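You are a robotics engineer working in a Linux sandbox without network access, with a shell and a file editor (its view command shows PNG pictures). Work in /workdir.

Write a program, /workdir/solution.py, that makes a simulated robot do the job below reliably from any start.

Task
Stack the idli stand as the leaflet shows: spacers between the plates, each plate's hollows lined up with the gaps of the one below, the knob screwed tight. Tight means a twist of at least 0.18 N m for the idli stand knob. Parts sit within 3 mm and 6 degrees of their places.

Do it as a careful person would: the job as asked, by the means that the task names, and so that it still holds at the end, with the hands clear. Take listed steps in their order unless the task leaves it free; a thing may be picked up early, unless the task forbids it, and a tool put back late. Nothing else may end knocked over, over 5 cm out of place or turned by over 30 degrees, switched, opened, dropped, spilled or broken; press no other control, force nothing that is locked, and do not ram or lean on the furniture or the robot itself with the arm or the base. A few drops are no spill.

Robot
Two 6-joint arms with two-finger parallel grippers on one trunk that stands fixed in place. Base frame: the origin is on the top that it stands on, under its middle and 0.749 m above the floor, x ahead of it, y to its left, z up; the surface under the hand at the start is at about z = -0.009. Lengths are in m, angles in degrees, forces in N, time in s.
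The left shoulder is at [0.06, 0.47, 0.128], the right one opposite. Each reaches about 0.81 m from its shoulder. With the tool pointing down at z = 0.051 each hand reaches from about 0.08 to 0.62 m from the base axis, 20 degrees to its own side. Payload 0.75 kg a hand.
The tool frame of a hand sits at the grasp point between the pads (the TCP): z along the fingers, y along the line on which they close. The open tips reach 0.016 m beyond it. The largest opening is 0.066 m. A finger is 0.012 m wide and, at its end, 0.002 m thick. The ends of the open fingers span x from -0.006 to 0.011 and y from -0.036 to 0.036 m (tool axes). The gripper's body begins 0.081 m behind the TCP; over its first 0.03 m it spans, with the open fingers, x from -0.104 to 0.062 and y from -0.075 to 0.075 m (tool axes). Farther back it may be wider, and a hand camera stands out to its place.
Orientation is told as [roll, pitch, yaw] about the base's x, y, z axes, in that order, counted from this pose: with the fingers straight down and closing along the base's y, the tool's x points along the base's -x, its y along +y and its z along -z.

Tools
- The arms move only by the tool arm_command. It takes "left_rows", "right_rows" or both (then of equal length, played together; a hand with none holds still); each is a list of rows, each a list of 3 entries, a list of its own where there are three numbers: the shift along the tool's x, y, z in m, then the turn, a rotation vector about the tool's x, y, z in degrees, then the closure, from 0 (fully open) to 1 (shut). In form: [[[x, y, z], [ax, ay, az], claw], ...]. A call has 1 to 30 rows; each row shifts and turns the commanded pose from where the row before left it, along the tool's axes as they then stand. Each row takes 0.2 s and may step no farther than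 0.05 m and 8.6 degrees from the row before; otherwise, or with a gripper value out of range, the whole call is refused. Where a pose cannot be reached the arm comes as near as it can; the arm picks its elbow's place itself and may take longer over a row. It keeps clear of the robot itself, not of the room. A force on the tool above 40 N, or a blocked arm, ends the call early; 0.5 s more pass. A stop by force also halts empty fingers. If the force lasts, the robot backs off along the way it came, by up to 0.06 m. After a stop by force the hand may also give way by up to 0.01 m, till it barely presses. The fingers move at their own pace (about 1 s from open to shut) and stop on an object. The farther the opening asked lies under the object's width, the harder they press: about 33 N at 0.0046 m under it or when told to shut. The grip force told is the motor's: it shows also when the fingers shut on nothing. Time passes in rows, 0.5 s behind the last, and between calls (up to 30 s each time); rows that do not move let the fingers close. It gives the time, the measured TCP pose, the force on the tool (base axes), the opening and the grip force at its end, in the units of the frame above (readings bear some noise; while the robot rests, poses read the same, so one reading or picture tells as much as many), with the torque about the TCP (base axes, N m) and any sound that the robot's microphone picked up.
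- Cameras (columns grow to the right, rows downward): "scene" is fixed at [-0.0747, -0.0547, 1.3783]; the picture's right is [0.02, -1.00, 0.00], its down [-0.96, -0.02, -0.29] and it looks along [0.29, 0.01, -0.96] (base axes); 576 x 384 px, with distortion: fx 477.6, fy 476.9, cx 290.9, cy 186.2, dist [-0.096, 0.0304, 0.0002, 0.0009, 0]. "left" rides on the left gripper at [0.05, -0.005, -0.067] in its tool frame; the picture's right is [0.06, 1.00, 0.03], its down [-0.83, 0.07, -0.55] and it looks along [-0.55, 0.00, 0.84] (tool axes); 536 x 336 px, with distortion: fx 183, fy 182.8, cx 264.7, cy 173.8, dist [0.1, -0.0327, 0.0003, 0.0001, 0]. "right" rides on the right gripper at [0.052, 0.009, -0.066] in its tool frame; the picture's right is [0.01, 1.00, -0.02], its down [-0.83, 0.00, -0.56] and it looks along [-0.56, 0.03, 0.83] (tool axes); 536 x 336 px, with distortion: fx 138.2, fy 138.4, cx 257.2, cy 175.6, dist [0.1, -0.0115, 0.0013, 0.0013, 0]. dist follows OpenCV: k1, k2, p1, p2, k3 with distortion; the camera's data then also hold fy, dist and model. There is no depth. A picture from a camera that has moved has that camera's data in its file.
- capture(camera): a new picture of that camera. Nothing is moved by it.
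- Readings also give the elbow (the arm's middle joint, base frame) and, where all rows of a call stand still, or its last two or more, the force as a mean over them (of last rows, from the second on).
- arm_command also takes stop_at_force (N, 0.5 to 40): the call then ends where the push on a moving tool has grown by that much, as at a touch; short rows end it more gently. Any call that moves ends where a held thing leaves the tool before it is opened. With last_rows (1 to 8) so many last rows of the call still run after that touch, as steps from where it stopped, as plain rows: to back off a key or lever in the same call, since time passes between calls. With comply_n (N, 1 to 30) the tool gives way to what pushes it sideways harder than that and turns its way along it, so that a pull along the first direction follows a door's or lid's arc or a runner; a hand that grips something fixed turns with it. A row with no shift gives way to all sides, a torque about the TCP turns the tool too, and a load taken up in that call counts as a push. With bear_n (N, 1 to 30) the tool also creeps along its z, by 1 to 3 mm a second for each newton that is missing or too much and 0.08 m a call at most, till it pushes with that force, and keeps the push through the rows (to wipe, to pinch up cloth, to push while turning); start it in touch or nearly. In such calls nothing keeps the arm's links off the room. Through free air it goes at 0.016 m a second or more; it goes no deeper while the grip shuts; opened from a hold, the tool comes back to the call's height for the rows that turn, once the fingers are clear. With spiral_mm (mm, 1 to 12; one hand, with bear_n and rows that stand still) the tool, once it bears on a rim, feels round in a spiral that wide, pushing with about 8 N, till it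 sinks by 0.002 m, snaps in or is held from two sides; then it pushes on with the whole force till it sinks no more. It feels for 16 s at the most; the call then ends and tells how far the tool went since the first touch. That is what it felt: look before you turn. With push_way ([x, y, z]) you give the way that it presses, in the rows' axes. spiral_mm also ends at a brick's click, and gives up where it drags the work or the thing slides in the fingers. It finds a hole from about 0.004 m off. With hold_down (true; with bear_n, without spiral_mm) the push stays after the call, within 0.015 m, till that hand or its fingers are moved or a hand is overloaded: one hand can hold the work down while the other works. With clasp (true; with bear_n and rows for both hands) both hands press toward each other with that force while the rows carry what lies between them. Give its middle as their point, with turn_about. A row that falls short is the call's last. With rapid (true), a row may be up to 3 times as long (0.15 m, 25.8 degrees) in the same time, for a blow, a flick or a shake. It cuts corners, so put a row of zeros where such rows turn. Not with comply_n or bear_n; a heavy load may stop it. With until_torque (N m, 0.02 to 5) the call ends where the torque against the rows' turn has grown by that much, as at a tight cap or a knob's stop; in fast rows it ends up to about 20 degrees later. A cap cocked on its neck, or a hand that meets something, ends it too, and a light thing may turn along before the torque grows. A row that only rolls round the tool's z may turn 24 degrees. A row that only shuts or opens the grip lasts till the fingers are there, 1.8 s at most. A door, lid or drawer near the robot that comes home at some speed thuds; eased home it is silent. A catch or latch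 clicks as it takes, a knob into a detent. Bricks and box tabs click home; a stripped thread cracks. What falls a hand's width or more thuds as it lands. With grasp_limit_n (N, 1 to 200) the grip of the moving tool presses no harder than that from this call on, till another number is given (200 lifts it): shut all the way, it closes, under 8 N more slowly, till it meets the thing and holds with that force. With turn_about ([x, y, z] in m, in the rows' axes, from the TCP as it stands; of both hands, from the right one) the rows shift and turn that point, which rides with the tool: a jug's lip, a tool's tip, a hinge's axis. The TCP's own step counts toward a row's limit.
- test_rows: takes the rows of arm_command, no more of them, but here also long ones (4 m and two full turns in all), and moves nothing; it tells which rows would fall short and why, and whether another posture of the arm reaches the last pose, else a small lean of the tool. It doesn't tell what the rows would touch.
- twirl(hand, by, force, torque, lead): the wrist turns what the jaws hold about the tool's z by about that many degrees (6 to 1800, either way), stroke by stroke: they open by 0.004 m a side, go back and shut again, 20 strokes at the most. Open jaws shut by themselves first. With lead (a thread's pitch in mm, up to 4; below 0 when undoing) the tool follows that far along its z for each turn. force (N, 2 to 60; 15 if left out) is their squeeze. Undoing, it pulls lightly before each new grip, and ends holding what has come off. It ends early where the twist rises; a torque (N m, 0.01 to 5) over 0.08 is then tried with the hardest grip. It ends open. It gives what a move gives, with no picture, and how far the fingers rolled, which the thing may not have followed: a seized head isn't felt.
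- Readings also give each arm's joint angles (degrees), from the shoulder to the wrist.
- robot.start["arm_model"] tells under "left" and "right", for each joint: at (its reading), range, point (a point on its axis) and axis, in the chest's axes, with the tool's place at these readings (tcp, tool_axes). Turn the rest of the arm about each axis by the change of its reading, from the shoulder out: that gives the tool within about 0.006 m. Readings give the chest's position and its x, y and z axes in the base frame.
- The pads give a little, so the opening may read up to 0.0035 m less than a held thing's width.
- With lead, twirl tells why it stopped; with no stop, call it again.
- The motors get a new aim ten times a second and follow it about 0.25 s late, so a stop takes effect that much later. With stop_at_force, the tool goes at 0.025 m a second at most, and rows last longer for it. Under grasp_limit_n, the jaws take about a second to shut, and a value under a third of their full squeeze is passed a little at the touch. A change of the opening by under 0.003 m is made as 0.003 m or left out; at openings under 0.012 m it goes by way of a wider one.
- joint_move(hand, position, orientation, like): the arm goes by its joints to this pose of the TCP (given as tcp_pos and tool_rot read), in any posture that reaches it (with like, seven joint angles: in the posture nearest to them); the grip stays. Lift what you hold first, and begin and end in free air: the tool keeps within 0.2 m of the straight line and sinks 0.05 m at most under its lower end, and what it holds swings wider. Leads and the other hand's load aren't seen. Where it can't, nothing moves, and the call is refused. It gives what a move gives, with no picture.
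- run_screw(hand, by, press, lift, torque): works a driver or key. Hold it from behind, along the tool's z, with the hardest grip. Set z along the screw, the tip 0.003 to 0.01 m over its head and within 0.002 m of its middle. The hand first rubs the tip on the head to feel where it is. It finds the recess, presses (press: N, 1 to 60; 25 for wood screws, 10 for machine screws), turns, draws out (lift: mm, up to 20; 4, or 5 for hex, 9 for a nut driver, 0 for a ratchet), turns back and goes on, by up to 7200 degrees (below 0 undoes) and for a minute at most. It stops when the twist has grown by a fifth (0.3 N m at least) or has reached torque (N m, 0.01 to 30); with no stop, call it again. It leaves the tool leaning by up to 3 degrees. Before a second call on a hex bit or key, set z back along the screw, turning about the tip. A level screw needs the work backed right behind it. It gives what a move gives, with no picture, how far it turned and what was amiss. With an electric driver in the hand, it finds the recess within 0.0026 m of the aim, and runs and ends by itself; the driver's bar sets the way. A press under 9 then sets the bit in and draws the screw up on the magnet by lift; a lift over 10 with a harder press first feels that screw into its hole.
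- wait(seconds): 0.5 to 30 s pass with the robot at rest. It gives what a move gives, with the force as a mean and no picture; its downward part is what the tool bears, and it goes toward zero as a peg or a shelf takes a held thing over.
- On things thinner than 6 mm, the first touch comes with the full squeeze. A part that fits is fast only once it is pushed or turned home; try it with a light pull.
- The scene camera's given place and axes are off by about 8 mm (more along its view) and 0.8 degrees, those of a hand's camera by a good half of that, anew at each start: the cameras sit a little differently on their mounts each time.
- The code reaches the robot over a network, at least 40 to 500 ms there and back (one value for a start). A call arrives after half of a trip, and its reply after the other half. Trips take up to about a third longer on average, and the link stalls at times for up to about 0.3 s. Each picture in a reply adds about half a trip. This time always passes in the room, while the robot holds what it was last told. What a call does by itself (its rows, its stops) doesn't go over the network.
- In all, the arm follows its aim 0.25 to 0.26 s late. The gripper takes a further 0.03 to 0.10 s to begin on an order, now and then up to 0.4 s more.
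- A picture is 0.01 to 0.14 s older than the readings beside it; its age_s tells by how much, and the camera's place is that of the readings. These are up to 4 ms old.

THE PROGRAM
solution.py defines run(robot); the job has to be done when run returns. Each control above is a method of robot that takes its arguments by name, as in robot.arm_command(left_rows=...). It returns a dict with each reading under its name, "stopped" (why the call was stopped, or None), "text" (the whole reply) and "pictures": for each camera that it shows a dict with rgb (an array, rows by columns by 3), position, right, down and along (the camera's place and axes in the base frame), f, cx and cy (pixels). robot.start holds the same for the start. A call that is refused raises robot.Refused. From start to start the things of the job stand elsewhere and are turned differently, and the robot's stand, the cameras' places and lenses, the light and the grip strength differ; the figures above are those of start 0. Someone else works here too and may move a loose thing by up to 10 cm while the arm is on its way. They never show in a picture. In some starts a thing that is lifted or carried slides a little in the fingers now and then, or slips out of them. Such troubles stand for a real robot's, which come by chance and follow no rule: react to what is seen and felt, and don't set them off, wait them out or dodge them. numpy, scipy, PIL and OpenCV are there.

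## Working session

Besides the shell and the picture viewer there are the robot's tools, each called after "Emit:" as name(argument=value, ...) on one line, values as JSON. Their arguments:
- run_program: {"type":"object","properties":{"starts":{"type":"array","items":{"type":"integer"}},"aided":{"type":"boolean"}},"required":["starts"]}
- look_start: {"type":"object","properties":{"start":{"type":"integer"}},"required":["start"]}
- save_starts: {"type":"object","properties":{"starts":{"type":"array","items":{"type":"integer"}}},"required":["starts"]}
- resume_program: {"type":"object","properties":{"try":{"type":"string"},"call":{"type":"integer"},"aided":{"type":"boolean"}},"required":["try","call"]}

Start 0 reads:
t: 0.0
left_tcp_pos: [0.3455, 0.067, 0.2151]
left_tool_rot: [1.1, 0.9, -0.4]
left_wrist_force: [0.1, -0.1, -0.6]
left_ft_torque: [0.03, 0.04, -0.02]
left_opening: 0.0661
left_gripper_force: 0.0
left_joint angles: [54.7, 30.8, 0.0, 47.7, 0.1, 102.9, 54.2]
left_elbow: [0.1781, 0.3029, 0.3548]
right_tcp_pos: [0.3674, -0.1972, 0.2167]
right_tool_rot: [-0.9, 1.0, 0.2]
right_wrist_force: [-0.2, -0.4, 0.5]
right_ft_torque: [0.02, 0.0, 0.01]
right_opening: 0.0661
right_gripper_force: 0.0
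right_joint angles: [41.6, 11.0, 0.0, 78.0, 0.0, 92.4, 41.3]
right_elbow: [0.147, -0.3929, 0.4109]
chest position: [0.0002, 0.0001, 0.1279]
chest axes: [[1.0, 0.0, 0.0], [0.0, 1.0, 0.0], [0.0, 0.0, 1.0]]
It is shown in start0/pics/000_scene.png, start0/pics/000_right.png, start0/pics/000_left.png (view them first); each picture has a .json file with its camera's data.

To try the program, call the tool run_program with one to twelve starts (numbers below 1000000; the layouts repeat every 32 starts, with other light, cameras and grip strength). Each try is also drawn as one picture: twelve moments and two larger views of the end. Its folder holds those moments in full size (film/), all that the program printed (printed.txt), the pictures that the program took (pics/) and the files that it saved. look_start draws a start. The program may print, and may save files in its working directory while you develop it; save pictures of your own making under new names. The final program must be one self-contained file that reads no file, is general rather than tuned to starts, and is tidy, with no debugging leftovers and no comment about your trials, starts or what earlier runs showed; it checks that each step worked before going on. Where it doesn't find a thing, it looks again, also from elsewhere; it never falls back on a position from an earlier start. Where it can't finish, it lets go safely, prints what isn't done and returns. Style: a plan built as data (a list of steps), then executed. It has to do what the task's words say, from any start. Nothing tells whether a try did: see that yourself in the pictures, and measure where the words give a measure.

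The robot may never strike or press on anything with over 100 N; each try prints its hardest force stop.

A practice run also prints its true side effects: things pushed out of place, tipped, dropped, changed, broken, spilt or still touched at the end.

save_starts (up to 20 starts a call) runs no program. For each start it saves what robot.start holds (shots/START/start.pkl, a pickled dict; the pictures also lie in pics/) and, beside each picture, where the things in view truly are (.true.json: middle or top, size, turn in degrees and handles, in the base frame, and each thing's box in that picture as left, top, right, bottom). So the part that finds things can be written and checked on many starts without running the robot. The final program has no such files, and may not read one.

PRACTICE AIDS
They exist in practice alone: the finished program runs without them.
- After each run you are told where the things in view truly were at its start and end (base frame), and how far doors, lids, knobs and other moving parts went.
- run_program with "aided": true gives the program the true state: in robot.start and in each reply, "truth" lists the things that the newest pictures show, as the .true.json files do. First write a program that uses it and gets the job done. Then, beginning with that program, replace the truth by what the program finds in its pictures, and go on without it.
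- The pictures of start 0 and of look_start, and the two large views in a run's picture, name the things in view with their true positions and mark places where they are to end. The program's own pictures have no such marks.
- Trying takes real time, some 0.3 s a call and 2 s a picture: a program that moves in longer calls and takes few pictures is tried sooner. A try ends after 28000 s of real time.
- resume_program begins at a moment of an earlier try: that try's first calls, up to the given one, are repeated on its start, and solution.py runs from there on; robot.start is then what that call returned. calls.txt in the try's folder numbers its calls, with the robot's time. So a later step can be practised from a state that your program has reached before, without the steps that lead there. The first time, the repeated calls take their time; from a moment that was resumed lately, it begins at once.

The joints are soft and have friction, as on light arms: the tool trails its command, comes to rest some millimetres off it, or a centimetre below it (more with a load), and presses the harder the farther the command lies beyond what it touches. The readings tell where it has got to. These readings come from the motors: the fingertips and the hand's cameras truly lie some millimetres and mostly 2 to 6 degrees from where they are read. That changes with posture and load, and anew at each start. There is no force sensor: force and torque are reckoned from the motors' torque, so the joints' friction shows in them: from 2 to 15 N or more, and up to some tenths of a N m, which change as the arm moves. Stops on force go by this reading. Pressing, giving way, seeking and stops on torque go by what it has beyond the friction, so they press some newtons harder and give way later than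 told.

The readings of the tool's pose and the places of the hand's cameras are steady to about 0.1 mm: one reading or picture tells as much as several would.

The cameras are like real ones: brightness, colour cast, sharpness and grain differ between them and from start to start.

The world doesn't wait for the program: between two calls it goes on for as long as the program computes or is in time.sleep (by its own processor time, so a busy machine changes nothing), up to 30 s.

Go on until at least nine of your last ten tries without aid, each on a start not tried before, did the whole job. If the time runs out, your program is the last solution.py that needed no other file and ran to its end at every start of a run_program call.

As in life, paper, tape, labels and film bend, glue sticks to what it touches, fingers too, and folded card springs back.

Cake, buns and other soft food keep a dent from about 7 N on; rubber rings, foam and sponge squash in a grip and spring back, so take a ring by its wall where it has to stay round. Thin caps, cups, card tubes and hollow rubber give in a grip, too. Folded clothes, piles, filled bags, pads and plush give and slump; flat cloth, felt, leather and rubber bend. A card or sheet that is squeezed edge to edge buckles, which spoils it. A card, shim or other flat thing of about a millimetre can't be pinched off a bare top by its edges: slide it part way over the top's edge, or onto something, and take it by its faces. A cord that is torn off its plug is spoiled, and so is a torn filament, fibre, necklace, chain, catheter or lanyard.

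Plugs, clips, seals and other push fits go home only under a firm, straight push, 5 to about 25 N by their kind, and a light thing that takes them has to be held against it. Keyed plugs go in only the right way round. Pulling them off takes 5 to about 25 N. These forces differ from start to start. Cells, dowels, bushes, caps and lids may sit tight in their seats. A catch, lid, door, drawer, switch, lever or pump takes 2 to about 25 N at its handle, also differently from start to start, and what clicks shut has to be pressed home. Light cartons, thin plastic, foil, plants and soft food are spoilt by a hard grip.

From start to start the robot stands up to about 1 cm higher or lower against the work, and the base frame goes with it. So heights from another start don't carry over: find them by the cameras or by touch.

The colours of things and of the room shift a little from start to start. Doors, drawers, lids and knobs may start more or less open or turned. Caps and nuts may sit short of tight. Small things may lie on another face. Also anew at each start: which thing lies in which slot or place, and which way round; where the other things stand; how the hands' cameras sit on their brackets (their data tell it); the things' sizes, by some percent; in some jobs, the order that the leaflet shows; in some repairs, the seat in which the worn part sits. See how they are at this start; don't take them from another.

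```bash
cd /workdir && ls -laR . | head -50 && cat start0/pics/*.json && nproc && free -g && python3 -c "import cv2, scipy, numpy; print(cv2.__version__, scipy.__version__, numpy.__version__)"; python3 --version; pip list 2>/dev/null
```

```text
.:
total 16
drwxr-xr-x  4 agent agent 4096 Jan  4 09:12 .
drwxr-xr-x 22 root  root  4096 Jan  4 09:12 ..
drwxr-xr-x  2 agent agent 4096 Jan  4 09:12 pics
drwxr-xr-x  3 agent agent 4096 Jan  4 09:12 start0

./pics:
total 8
drwxr-xr-x 2 agent agent 4096 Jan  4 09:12 .
drwxr-xr-x 4 agent agent 4096 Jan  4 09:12 ..

./start0:
total 12
drwxr-xr-x 3 agent agent 4096 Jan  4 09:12 .
drwxr-xr-x 4 agent agent 4096 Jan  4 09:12 ..
drwxr-xr-x 2 agent agent 4096 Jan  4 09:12 pics

./start0/pics:
total 808
drwxr-xr-x 2 agent agent   4096 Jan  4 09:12 .
drwxr-xr-x 3 agent agent   4096 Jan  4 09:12 ..
-rw-r--r-- 1 agent agent    273 Jan  1  1970 000_left.json
-rw-r--r-- 1 agent agent 234033 Jan  1  1970 000_left.png
-rw-r--r-- 1 agent agent    274 Jan  1  1970 000_right.json
-rw-r--r-- 1 agent agent 241227 Jan  1  1970 000_right.png
-rw-r--r-- 1 agent agent    277 Jan  1  1970 000_scene.json
-rw-r--r-- 1 agent agent 326243 Jan  1  1970 000_scene.png
{"position": [0.2961, 0.0625, 0.2838], "right": [-0.0508, 0.9986, -0.013], "down": [0.8439, 0.0499, 0.5342], "along": [0.5342, 0.0162, -0.8453], "f": 183.0, "cx": 264.7, "cy": 173.8, "fy": 182.8, "dist": [0.1, -0.0327, 0.0003, 0.0001, 0], "model": "radial", "age_s": 0.052}{"position": [0.3168, -0.1884, 0.2821], "right": [-0.0172, 0.9998, 0.0096], "down": [0.8409, 0.0093, 0.5411], "along": [0.5409, 0.0174, -0.8409], "f": 138.2, "cx": 257.2, "cy": 175.6, "fy": 138.4, "dist": [0.1, -0.0115, 0.0013, 0.0013, 0], "model": "radial", "age_s": 0.037}{"position": [-0.0747, -0.0547, 1.3783], "right": [0.0236,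 -0.9997, 0.0], "down": [-0.9565, -0.0226, -0.2909], "along": [0.2908, 0.0069, -0.9568], "f": 477.6, "cx": 290.9, "cy": 186.2, "fy": 476.9, "dist": [-0.096, 0.0304, 0.0002, 0.0009, 0], "model": "radial", "age_s": 0.099}2
               total        used        free      shared  buff/cache   available
Mem:               3           0           3           0           0           3
Swap:              0           0           0
4.12.0 1.16.1 2.3.5
Python 3.13.15
```

View /workdir/start0/pics/000_scene.png

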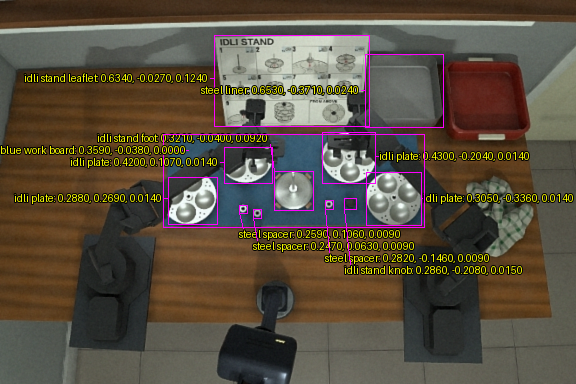

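View /workdir/start0/pics/000_right.png

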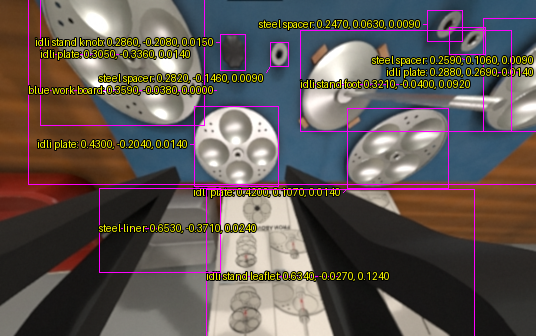

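View /workdir/start0/pics/000_left.png

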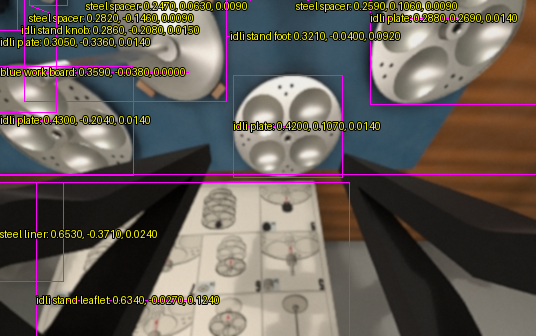

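Emit:
save_starts(starts=[0,1,2,3,4,5,6,7,8,9,10,11,12,13,14,15,16,17,18,19])

```text
shots/0: start.pkl, pics/000_scene.true.json, pics/000_right.true.json, pics/000_left.true.json
shots/1: start.pkl, pics/000_scene.true.json, pics/000_right.true.json, pics/000_left.true.json
shots/2: start.pkl, pics/000_scene.true.json, pics/000_right.true.json, pics/000_left.true.json
shots/3: start.pkl, pics/000_scene.true.json, pics/000_right.true.json, pics/000_left.true.json
shots/4: start.pkl, pics/000_scene.true.json, pics/000_right.true.json, pics/000_left.true.json
shots/5: start.pkl, pics/000_scene.true.json, pics/000_right.true.json, pics/000_left.true.json
shots/6: start.pkl, pics/000_scene.true.json, pics/000_right.true.json, pics/000_left.true.json
shots/7: start.pkl, pics/000_scene.true.json, pics/000_right.true.json, pics/000_left.true.json
shots/8: start.pkl, pics/000_scene.true.json, pics/000_right.true.json, pics/000_left.true.json
shots/9: start.pkl, pics/000_scene.true.json, pics/000_right.true.json, pics/000_left.true.json
shots/10: start.pkl, pics/000_scene.true.json, pics/000_right.true.json, pics/000_left.true.json
shots/11: start.pkl, pics/000_scene.true.json, pics/000_right.true.json, pics/000_left.true.json
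shots/12: start.pkl, pics/000_scene.true.json, pics/000_right.true.json, pics/000_left.true.json
shots/13: start.pkl, pics/000_scene.true.json, pics/000_right.true.json, pics/000_left.true.json
shots/14: start.pkl, pics/000_scene.true.json, pics/000_right.true.json, pics/000_left.true.json
shots/15: start.pkl, pics/000_scene.true.json, pics/000_right.true.json, pics/000_left.true.json
shots/16: start.pkl, pics/000_scene.true.json, pics/000_right.true.json, pics/000_left.true.json
shots/17: start.pkl, pics/000_scene.true.json, pics/000_right.true.json, pics/000_left.true.json
shots/18: start.pkl, pics/000_scene.true.json, pics/000_right.true.json, pics/000_left.true.json
shots/19: start.pkl, pics/000_scene.true.json, pics/000_right.true.json, pics/000_left.true.json
```

```bash
cd /workdir && ls -R shots/0 && cat shots/0/pics/000_scene.true.json && python3 -c "
import pickle
d=pickle.load(open('shots/0/start.pkl','rb'))
for k,v in d.items():
    if k=='pictures':
        for c,p in v.items():
            print(c,{a:(b if a!='rgb' else b.shape) for a,b in p.items()})
    else: print(k,repr(v))
"
```

```text
shots/0:
pics
start.pkl

shots/0/pics:
000_left.json
000_left.png
000_left.true.json
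000_right.json
000_right.png
000_right.true.json
000_scene.json
000_scene.png
000_scene.true.json
{"time_s": 0.0, "things": [{"name": "idli plate", "centre": [0.288, 0.269, 0.014], "size": [0.162, 0.162, 0.024], "yaw": -51.0, "tilt": 0, "foot_top_z": [0.002, 0.026], "box": [168, 177, 217, 224]}, {"name": "steel spacer", "centre": [0.259, 0.106, 0.009], "size": [0.022, 0.022, 0.013], "yaw": -147.0, "tilt": 0, "foot_top_z": [0.002, 0.016], "box": [239, 205, 247, 213]}, {"name": "idli plate", "centre": [0.43, -0.204, 0.014], "size": [0.162, 0.162, 0.024], "yaw": -41.0, "tilt": 0, "foot_top_z": [0.002, 0.026], "box": [322, 132, 375, 183]}, {"name": "steel spacer", "centre": [0.247, 0.063, 0.009], "size": [0.022, 0.022, 0.013], "yaw": -134.0, "tilt": 0, "foot_top_z": [0.002, 0.016], "box": [253, 209, 261, 218]}, {"name": "idli plate", "centre": [0.42, 0.107, 0.014], "size": [0.162, 0.162, 0.024], "yaw": 9.0, "tilt": 0, "foot_top_z": [0.002, 0.026], "box": [224, 147, 272, 183]}, {"name": "steel spacer", "centre": [0.282, -0.146, 0.009], "size": [0.022, 0.022, 0.013], "yaw": 102.0, "tilt": 0, "foot_top_z": [0.002, 0.016], "box": [325, 200, 333, 209]}, {"name": "idli plate", "centre": [0.305, -0.336, 0.014], "size": [0.162, 0.162, 0.024], "yaw": 67.0, "tilt": 0, "foot_top_z": [0.002, 0.026], "box": [366, 172, 421, 225]}, {"name": "idli stand knob", "centre": [0.286, -0.208, 0.015], "size": [0.033, 0.033, 0.025], "yaw": -128.0, "tilt": 0, "foot_top_z": [0.002, 0.027], "box": [344, 198, 356, 209]}, {"name": "idli stand foot", "centre": [0.321, -0.04, 0.092], "size": [0.116, 0.116, 0.179], "yaw": -88.0, "tilt": 0, "foot_top_z": [0.002, 0.181], "box": [274, 171, 313, 210]}, {"name": "blue work board", "centre": [0.359, -0.038, 0.0], "size": [0.771, 0.289, 0.018], "yaw": -88.0, "tilt":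 0, "foot_top_z": [-0.009, 0.009], "box": [163, 134, 424, 227]}, {"name": "idli stand leaflet", "centre": [0.634, -0.027, 0.124], "size": [0.422, 0.194, 0.267], "yaw": -88.0, "tilt": 0, "foot_top_z": [-0.009, 0.257], "box": [214, 35, 369, 126]}, {"name": "steel liner", "centre": [0.653, -0.371, 0.024], "size": [0.222, 0.222, 0.067], "yaw": -88.0, "tilt": 0, "foot_top_z": [-0.009, 0.058], "box": [365, 54, 443, 127]}]}stopped None
text 't: 0.0\nleft_tcp_pos: [0.3455, 0.067, 0.2151]\nleft_tool_rot: [1.1, 0.9, -0.4]\nleft_wrist_force: [0.1, -0.1, -0.6]\nleft_ft_torque: [0.03, 0.04, -0.02]\nleft_opening: 0.0661\nleft_gripper_force: 0.0\nleft_joint angles: [54.7, 30.8, 0.0, 47.7, 0.1, 102.9, 54.2]\nleft_elbow: [0.1781, 0.3029, 0.3548]\nright_tcp_pos: [0.3674, -0.1972, 0.2167]\nright_tool_rot: [-0.9, 1.0, 0.2]\nright_wrist_force: [-0.2, -0.4, 0.5]\nright_ft_torque: [0.02, 0.0, 0.01]\nright_opening: 0.0661\nright_gripper_force: 0.0\nright_joint angles: [41.6, 11.0, 0.0, 78.0, 0.0, 92.4, 41.3]\nright_elbow: [0.147, -0.3929, 0.4109]\nchest position: [0.0002, 0.0001, 0.1279]\nchest axes: [[1.0, 0.0, 0.0], [0.0, 1.0, 0.0], [0.0, 0.0, 1.0]]'
t 0.0
left_tcp_pos [0.3455, 0.067, 0.2151]
left_tool_rot [1.1, 0.9, -0.4]
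left_wrist_force [0.1, -0.1, -0.6]
left_ft_torque [0.03, 0.04, -0.02]
left_opening 0.0661
left_gripper_force 0.0
left_joint angles [54.7, 30.8, 0.0, 47.7, 0.1, 102.9, 54.2]
left_elbow [0.1781, 0.3029, 0.3548]
right_tcp_pos [0.3674, -0.1972, 0.2167]
right_tool_rot [-0.9, 1.0, 0.2]
right_wrist_force [-0.2, -0.4, 0.5]
right_ft_torque [0.02, 0.0, 0.01]
right_opening 0.0661
right_gripper_force 0.0
right_joint angles [41.6, 11.0, 0.0, 78.0, 0.0, 92.4, 41.3]
right_elbow [0.147, -0.3929, 0.4109]
chest position [0.0002, 0.0001, 0.1279]
chest axes [[1.0, 0.0, 0.0], [0.0, 1.0, 0.0], [0.0, 0.0, 1.0]]
scene {'position': array([-0.0747, -0.0547,  1.3783]), 'right': array([ 0.0236, -0.9997,  0.    ]), 'down': array([-0.9565, -0.0226, -0.2909]), 'along': array([ 0.2908,  0.0069, -0.9568]), 'f': 477.6, 'cx': 290.9, 'cy': 186.2, 'fy': 476.9, 'dist': array([-0.096 ,  0.0304,  0.0002,  0.0009,  0.    ]), 'model': 'radial', 'age_s': 0.099, 'rgb': (384, 576, 3)}
right {'position': array([ 0.3168, -0.1884,  0.2821]), 'right': array([-0.0172,  0.9998,  0.0096]), 'down': array([0.8409, 0.0093, 0.5411]), 'along': array([ 0.5409,  0.0174, -0.8409]), 'f': 138.2, 'cx': 257.2, 'cy': 175.6, 'fy': 138.4, 'dist': array([ 0.1   , -0.0115,  0.0013,  0.0013,  0.    ]), 'model': 'radial', 'age_s': 0.037, 'rgb': (336, 536, 3)}
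left {'position': array([0.2961, 0.0625, 0.2838]), 'right': array([-0.0508,  0.9986, -0.013 ]), 'down': array([0.8439, 0.0499, 0.5342]), 'along': array([ 0.5342,  0.0162, -0.8453]), 'f': 183.0, 'cx': 264.7, 'cy': 173.8, 'fy': 182.8, 'dist': array([ 0.1   , -0.0327,  0.0003,  0.0001,  0.    ]), 'model': 'radial', 'age_s': 0.052, 'rgb': (336, 536, 3)}
arm_model {'left': {'at': [54.65, 30.79, 0.0, 47.74, 0.07, 102.93, 54.17], 'range': [[-175.0, 175.0], [-104.0, 70.0], [0.0, 0.0], [2.0, 178.0], [-175.0, 175.0], [-105.0, 126.0], [-175.0, 175.0]], 'point': [[0.06, 0.47, -0.048], [0.06, 0.47, 0.0], [0.06, 0.47, 0.0], [0.1784, 0.303, 0.2273], [0.2918, 0.1431, 0.267], [0.3485, 0.0632, 0.2869], [0.3469, 0.0653, 0.1822]], 'axis': [[0.0, 0.0, -1.0], [0.8157, 0.5785, 0.0], [0.0, 0.0, 0.0], [0.8157, 0.5785, 0.0], [-0.567, 0.7994, -0.1989], [0.8158, 0.5783, -0.0013], [0.0158, -0.02, 0.9997]], 'slides': [False, False, False, False, False, False, False], 'tcp': [0.3455, 0.0672, 0.0872], 'tool_axes': [[-0.9999, 0.0078, 0.0151], [0.0081, 0.9998, 0.0199], [-0.015, 0.02, -0.9997]]}, 'right': {'at': [41.6, 11.01, 0.0, 78.02, -0.02, 92.35, 41.34], 'range': [[-175.0, 175.0], [-104.0, 70.0], [0.0, 0.0], [2.0, 178.0], [-175.0, 175.0], [-105.0, 126.0], [-175.0, 175.0]], 'point': [[0.06, -0.47, -0.048], [0.06, -0.47, 0.0], [0.06, -0.47, 0.0], [0.1466, -0.3932, 0.2831], [0.2961, -0.2604, 0.2865], [0.3709, -0.194, 0.2882], [0.369, -0.1957, 0.1835]], 'axis': [[0.0, 0.0, 1.0], [-0.6639, 0.7479, 0.0], [0.0, 0.0, 0.0], [-0.6639, 0.7479, 0.0], [0.7477, 0.6638, 0.017], [-0.6639, 0.7479, -0.0003], [-0.0178, -0.0162, -0.9997]], 'slides': [False, False, False, False, False, False, False], 'tcp': [0.3674, -0.1973, 0.0885], 'tool_axes': [[-0.9998, -0.0035, 0.0171], [-0.0037, 0.9999, -0.0161], [-0.017, -0.0162,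 -0.9997]]}}
```

Emit:
save_starts(starts=[20,21,22,23,24,25,26,27,28,29,30,31])

```text
shots/20: start.pkl, pics/000_scene.true.json, pics/000_right.true.json, pics/000_left.true.json
shots/21: start.pkl, pics/000_scene.true.json, pics/000_right.true.json, pics/000_left.true.json
shots/22: start.pkl, pics/000_scene.true.json, pics/000_right.true.json, pics/000_left.true.json
shots/23: start.pkl, pics/000_scene.true.json, pics/000_right.true.json, pics/000_left.true.json
shots/24: start.pkl, pics/000_scene.true.json, pics/000_right.true.json, pics/000_left.true.json
shots/25: start.pkl, pics/000_scene.true.json, pics/000_right.true.json, pics/000_left.true.json
shots/26: start.pkl, pics/000_scene.true.json, pics/000_right.true.json, pics/000_left.true.json
shots/27: start.pkl, pics/000_scene.true.json, pics/000_right.true.json, pics/000_left.true.json
shots/28: start.pkl, pics/000_scene.true.json, pics/000_right.true.json, pics/000_left.true.json
shots/29: start.pkl, pics/000_scene.true.json, pics/000_right.true.json, pics/000_left.true.json
shots/30: start.pkl, pics/000_scene.true.json, pics/000_right.true.json, pics/000_left.true.json
shots/31: start.pkl, pics/000_scene.true.json, pics/000_right.true.json, pics/000_left.true.json
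```

```bash
cd /workdir && mkdir -p v && python3 -c "
import cv2, numpy as np
im=cv2.imread('shots/0/pics/000_scene.png')
c=im[20:240,150:450]
cv2.imwrite('v/a.png',cv2.resize(c,None,fx=5,fy=5,interpolation=cv2.INTER_CUBIC))
ims=[cv2.imread(f'shots/{i}/pics/000_scene.png')[10:270,110:480] for i in range(16)]
cv2.imwrite('v/b.png',np.vstack([np.hstack(ims[i*4:i*4+4]) for i in range(4)]))
"
python3 -c "
import json
for i in range(32):
    d=json.load(open(f'/workdir/shots/{i}/pics/000_scene.true.json'))
    print(i)
    if i<6:
      for t in d['things']:
        print('   ',t['name'],t['centre'],t['size'],t['yaw'],t['tilt'],t['foot_top_z'])
"
```

```text
0
    idli plate [0.288, 0.269, 0.014] [0.162, 0.162, 0.024] -51.0 0 [0.002, 0.026]
    steel spacer [0.259, 0.106, 0.009] [0.022, 0.022, 0.013] -147.0 0 [0.002, 0.016]
    idli plate [0.43, -0.204, 0.014] [0.162, 0.162, 0.024] -41.0 0 [0.002, 0.026]
    steel spacer [0.247, 0.063, 0.009] [0.022, 0.022, 0.013] -134.0 0 [0.002, 0.016]
    idli plate [0.42, 0.107, 0.014] [0.162, 0.162, 0.024] 9.0 0 [0.002, 0.026]
    steel spacer [0.282, -0.146, 0.009] [0.022, 0.022, 0.013] 102.0 0 [0.002, 0.016]
    idli plate [0.305, -0.336, 0.014] [0.162, 0.162, 0.024] 67.0 0 [0.002, 0.026]
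    idli stand knob [0.286, -0.208, 0.015] [0.033, 0.033, 0.025] -128.0 0 [0.002, 0.027]
    idli stand foot [0.321, -0.04, 0.092] [0.116, 0.116, 0.179] -88.0 0 [0.002, 0.181]
    blue work board [0.359, -0.038, 0.0] [0.771, 0.289, 0.018] -88.0 0 [-0.009, 0.009]
    idli stand leaflet [0.634, -0.027, 0.124] [0.422, 0.194, 0.267] -88.0 0 [-0.009, 0.257]
    steel liner [0.653, -0.371, 0.024] [0.222, 0.222, 0.067] -88.0 0 [-0.009, 0.058]
1
    idli plate [0.336, 0.245, 0.021] [0.163, 0.163, 0.024] 178.0 0 [0.008, 0.033]
    steel spacer [0.291, 0.127, 0.015] [0.022, 0.022, 0.014] -176.0 0 [0.008, 0.022]
    idli plate [0.422, -0.203, 0.021] [0.163, 0.163, 0.024] -165.0 0 [0.008, 0.033]
    steel spacer [0.275, 0.051, 0.015] [0.022, 0.022, 0.014] -143.0 0 [0.008, 0.022]
    idli plate [0.444, 0.08, 0.021] [0.163, 0.163, 0.024] 179.0 0 [0.008, 0.033]
    steel spacer [0.235, -0.162, 0.015] [0.022, 0.022, 0.014] 42.0 0 [0.008, 0.022]
    idli plate [0.274, -0.36, 0.021] [0.163, 0.163, 0.024] -98.0 0 [0.008, 0.033]
    idli stand knob [0.229, -0.233, 0.021] [0.033, 0.033, 0.025] 117.0 0 [0.008, 0.034]
    idli stand foot [0.328, -0.054, 0.098] [0.116, 0.116, 0.18] -95.0 0 [0.008, 0.189]
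    blue work board [0.366, -0.057, 0.006] [0.776, 0.291, 0.018] -95.0 0 [-0.003, 0.015]
    idli stand leaflet [0.64, -0.081, 0.128] [0.416, 0.191, 0.263] -95.0 0 [-0.003, 0.26]
    steel liner [0.615, -0.425, 0.028] [0.202, 0.202, 0.062] -95.0 0 [-0.003, 0.058]
2
    idli plate [0.239, 0.282, 0.019] [0.164, 0.164, 0.024] 42.0 0 [0.007, 0.032]
    steel spacer [0.204, 0.156, 0.014] [0.022, 0.022, 0.014] 19.0 0 [0.007, 0.021]
    idli plate [0.414, -0.161, 0.019] [0.164, 0.164, 0.024] -43.0 0 [0.007, 0.032]
    steel spacer [0.216, 0.092, 0.014] [0.022, 0.022, 0.014] 136.0 0 [0.007, 0.021]
    idli plate [0.381, 0.156, 0.019] [0.164, 0.164, 0.024] -65.0 0 [0.007, 0.032]
    steel spacer [0.236, -0.118, 0.014] [0.022, 0.022, 0.014] 116.0 0 [0.007, 0.021]
    idli plate [0.305, -0.321, 0.019] [0.164, 0.164, 0.024] -75.0 0 [0.007, 0.032]
    idli stand knob [0.251, -0.171, 0.02] [0.033, 0.033, 0.025] -146.0 0 [0.007, 0.033]
    idli stand foot [0.285, -0.016, 0.098] [0.117, 0.117, 0.181] -85.0 0 [0.007, 0.189]
    blue work board [0.324, -0.012, 0.005] [0.781, 0.293, 0.019] -85.0 0 [-0.004, 0.014]
    idli stand leaflet [0.597, 0.014, 0.121] [0.398, 0.183, 0.252] -85.0 0 [-0.004, 0.247]
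3
    idli plate [0.277, 0.268, 0.023] [0.16, 0.16, 0.024] -14.0 0 [0.011, 0.035]
    steel spacer [0.253, 0.139, 0.018] [0.022, 0.022, 0.013] 130.0 0 [0.011, 0.025]
    idli plate [0.448, -0.163, 0.023] [0.16, 0.16, 0.024] 147.0 0 [0.011, 0.035]
    steel spacer [0.235, 0.048, 0.018] [0.022, 0.022, 0.013] -125.0 0 [0.011, 0.025]
    idli plate [0.401, 0.132, 0.023] [0.16, 0.16, 0.024] 76.0 0 [0.011, 0.035]
    steel spacer [0.242, -0.146, 0.018] [0.022, 0.022, 0.013] 44.0 0 [0.011, 0.025]
    idli plate [0.305, -0.322, 0.023] [0.16, 0.16, 0.024] -59.0 0 [0.011, 0.035]
    idli stand knob [0.276, -0.207, 0.024] [0.032, 0.032, 0.025] 79.0 0 [0.011, 0.036]
    idli stand foot [0.323, -0.023, 0.1] [0.115, 0.115, 0.177] -84.0 0 [0.011, 0.189]
    blue work board [0.361, -0.02, 0.009] [0.764, 0.287, 0.018] -84.0 0 [0.0, 0.018]
    idli stand leaflet [0.634, 0.007, 0.132] [0.418, 0.192, 0.264] -84.0 0 [0.0, 0.264]
4
    idli plate [0.228, 0.264, 0.016] [0.156, 0.156, 0.023] 131.0 0 [0.004, 0.028]
    steel spacer [0.19, 0.135, 0.011] [0.021, 0.021, 0.013] 143.0 0 [0.004, 0.017]
    idli plate [0.367, -0.171, 0.016] [0.156, 0.156, 0.023] -156.0 0 [0.004, 0.028]
    steel spacer [0.193, 0.061, 0.011] [0.021, 0.021, 0.013] 130.0 0 [0.004, 0.017]
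    idli plate [0.351, 0.146, 0.016] [0.156, 0.156, 0.023] 109.0 0 [0.004, 0.028]
    steel spacer [0.202, -0.136, 0.011] [0.021, 0.021, 0.013] -170.0 0 [0.004, 0.017]
    idli plate [0.252, -0.313, 0.016] [0.156, 0.156, 0.023] -9.0 0 [0.004, 0.028]
    idli stand knob [0.21, -0.211, 0.017] [0.032, 0.032, 0.024] 47.0 0 [0.004, 0.029]
    idli stand foot [0.262, -0.032, 0.091] [0.112, 0.112, 0.173] -86.0 0 [0.004, 0.178]
    blue work board [0.299, -0.029, 0.002] [0.747, 0.28, 0.018] -86.0 0 [-0.007, 0.011]
    idli stand leaflet [0.573, -0.01, 0.129] [0.429, 0.197, 0.271] -86.0 0 [-0.007, 0.264]
    steel liner [0.602, -0.354, 0.026] [0.218, 0.218, 0.066] -86.0 0 [-0.007, 0.059]
5
    idli plate [0.249, 0.216, 0.015] [0.158, 0.158, 0.024] -43.0 0 [0.003, 0.027]
    steel spacer [0.193, 0.088, 0.01] [0.022, 0.022, 0.013] 47.0 0 [0.003, 0.016]
    idli plate [0.414, -0.231, 0.015] [0.158, 0.158, 0.024] 41.0 0 [0.003, 0.027]
    steel spacer [0.221, 0.021, 0.01] [0.022, 0.022, 0.013] -81.0 0 [0.003, 0.016]
    idli plate [0.379, 0.066, 0.015] [0.158, 0.158, 0.024] -173.0 0 [0.003, 0.027]
    steel spacer [0.249, -0.194, 0.01] [0.022, 0.022, 0.013] 150.0 0 [0.003, 0.016]
    idli plate [0.286, -0.363, 0.015] [0.158, 0.158, 0.024] 31.0 0 [0.003, 0.027]
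    idli stand knob [0.233, -0.259, 0.015] [0.032, 0.032, 0.025] 25.0 0 [0.003, 0.028]
    idli stand foot [0.288, -0.092, 0.091] [0.113, 0.113, 0.175] -87.0 0 [0.003, 0.178]
    blue work board [0.325, -0.09, 0.001] [0.755, 0.283, 0.018] -87.0 0 [-0.008, 0.01]
    idli stand leaflet [0.599, -0.073, 0.123] [0.415, 0.191, 0.262] -87.0 0 [-0.008, 0.254]
    steel liner [0.626, -0.417, 0.026] [0.227, 0.227, 0.069] -87.0 0 [-0.008, 0.061]
6
7
8
9
10
11
12
13
14
15
16
17
18
19
20
21
22
23
24
25
26
27
28
29
30
31
```

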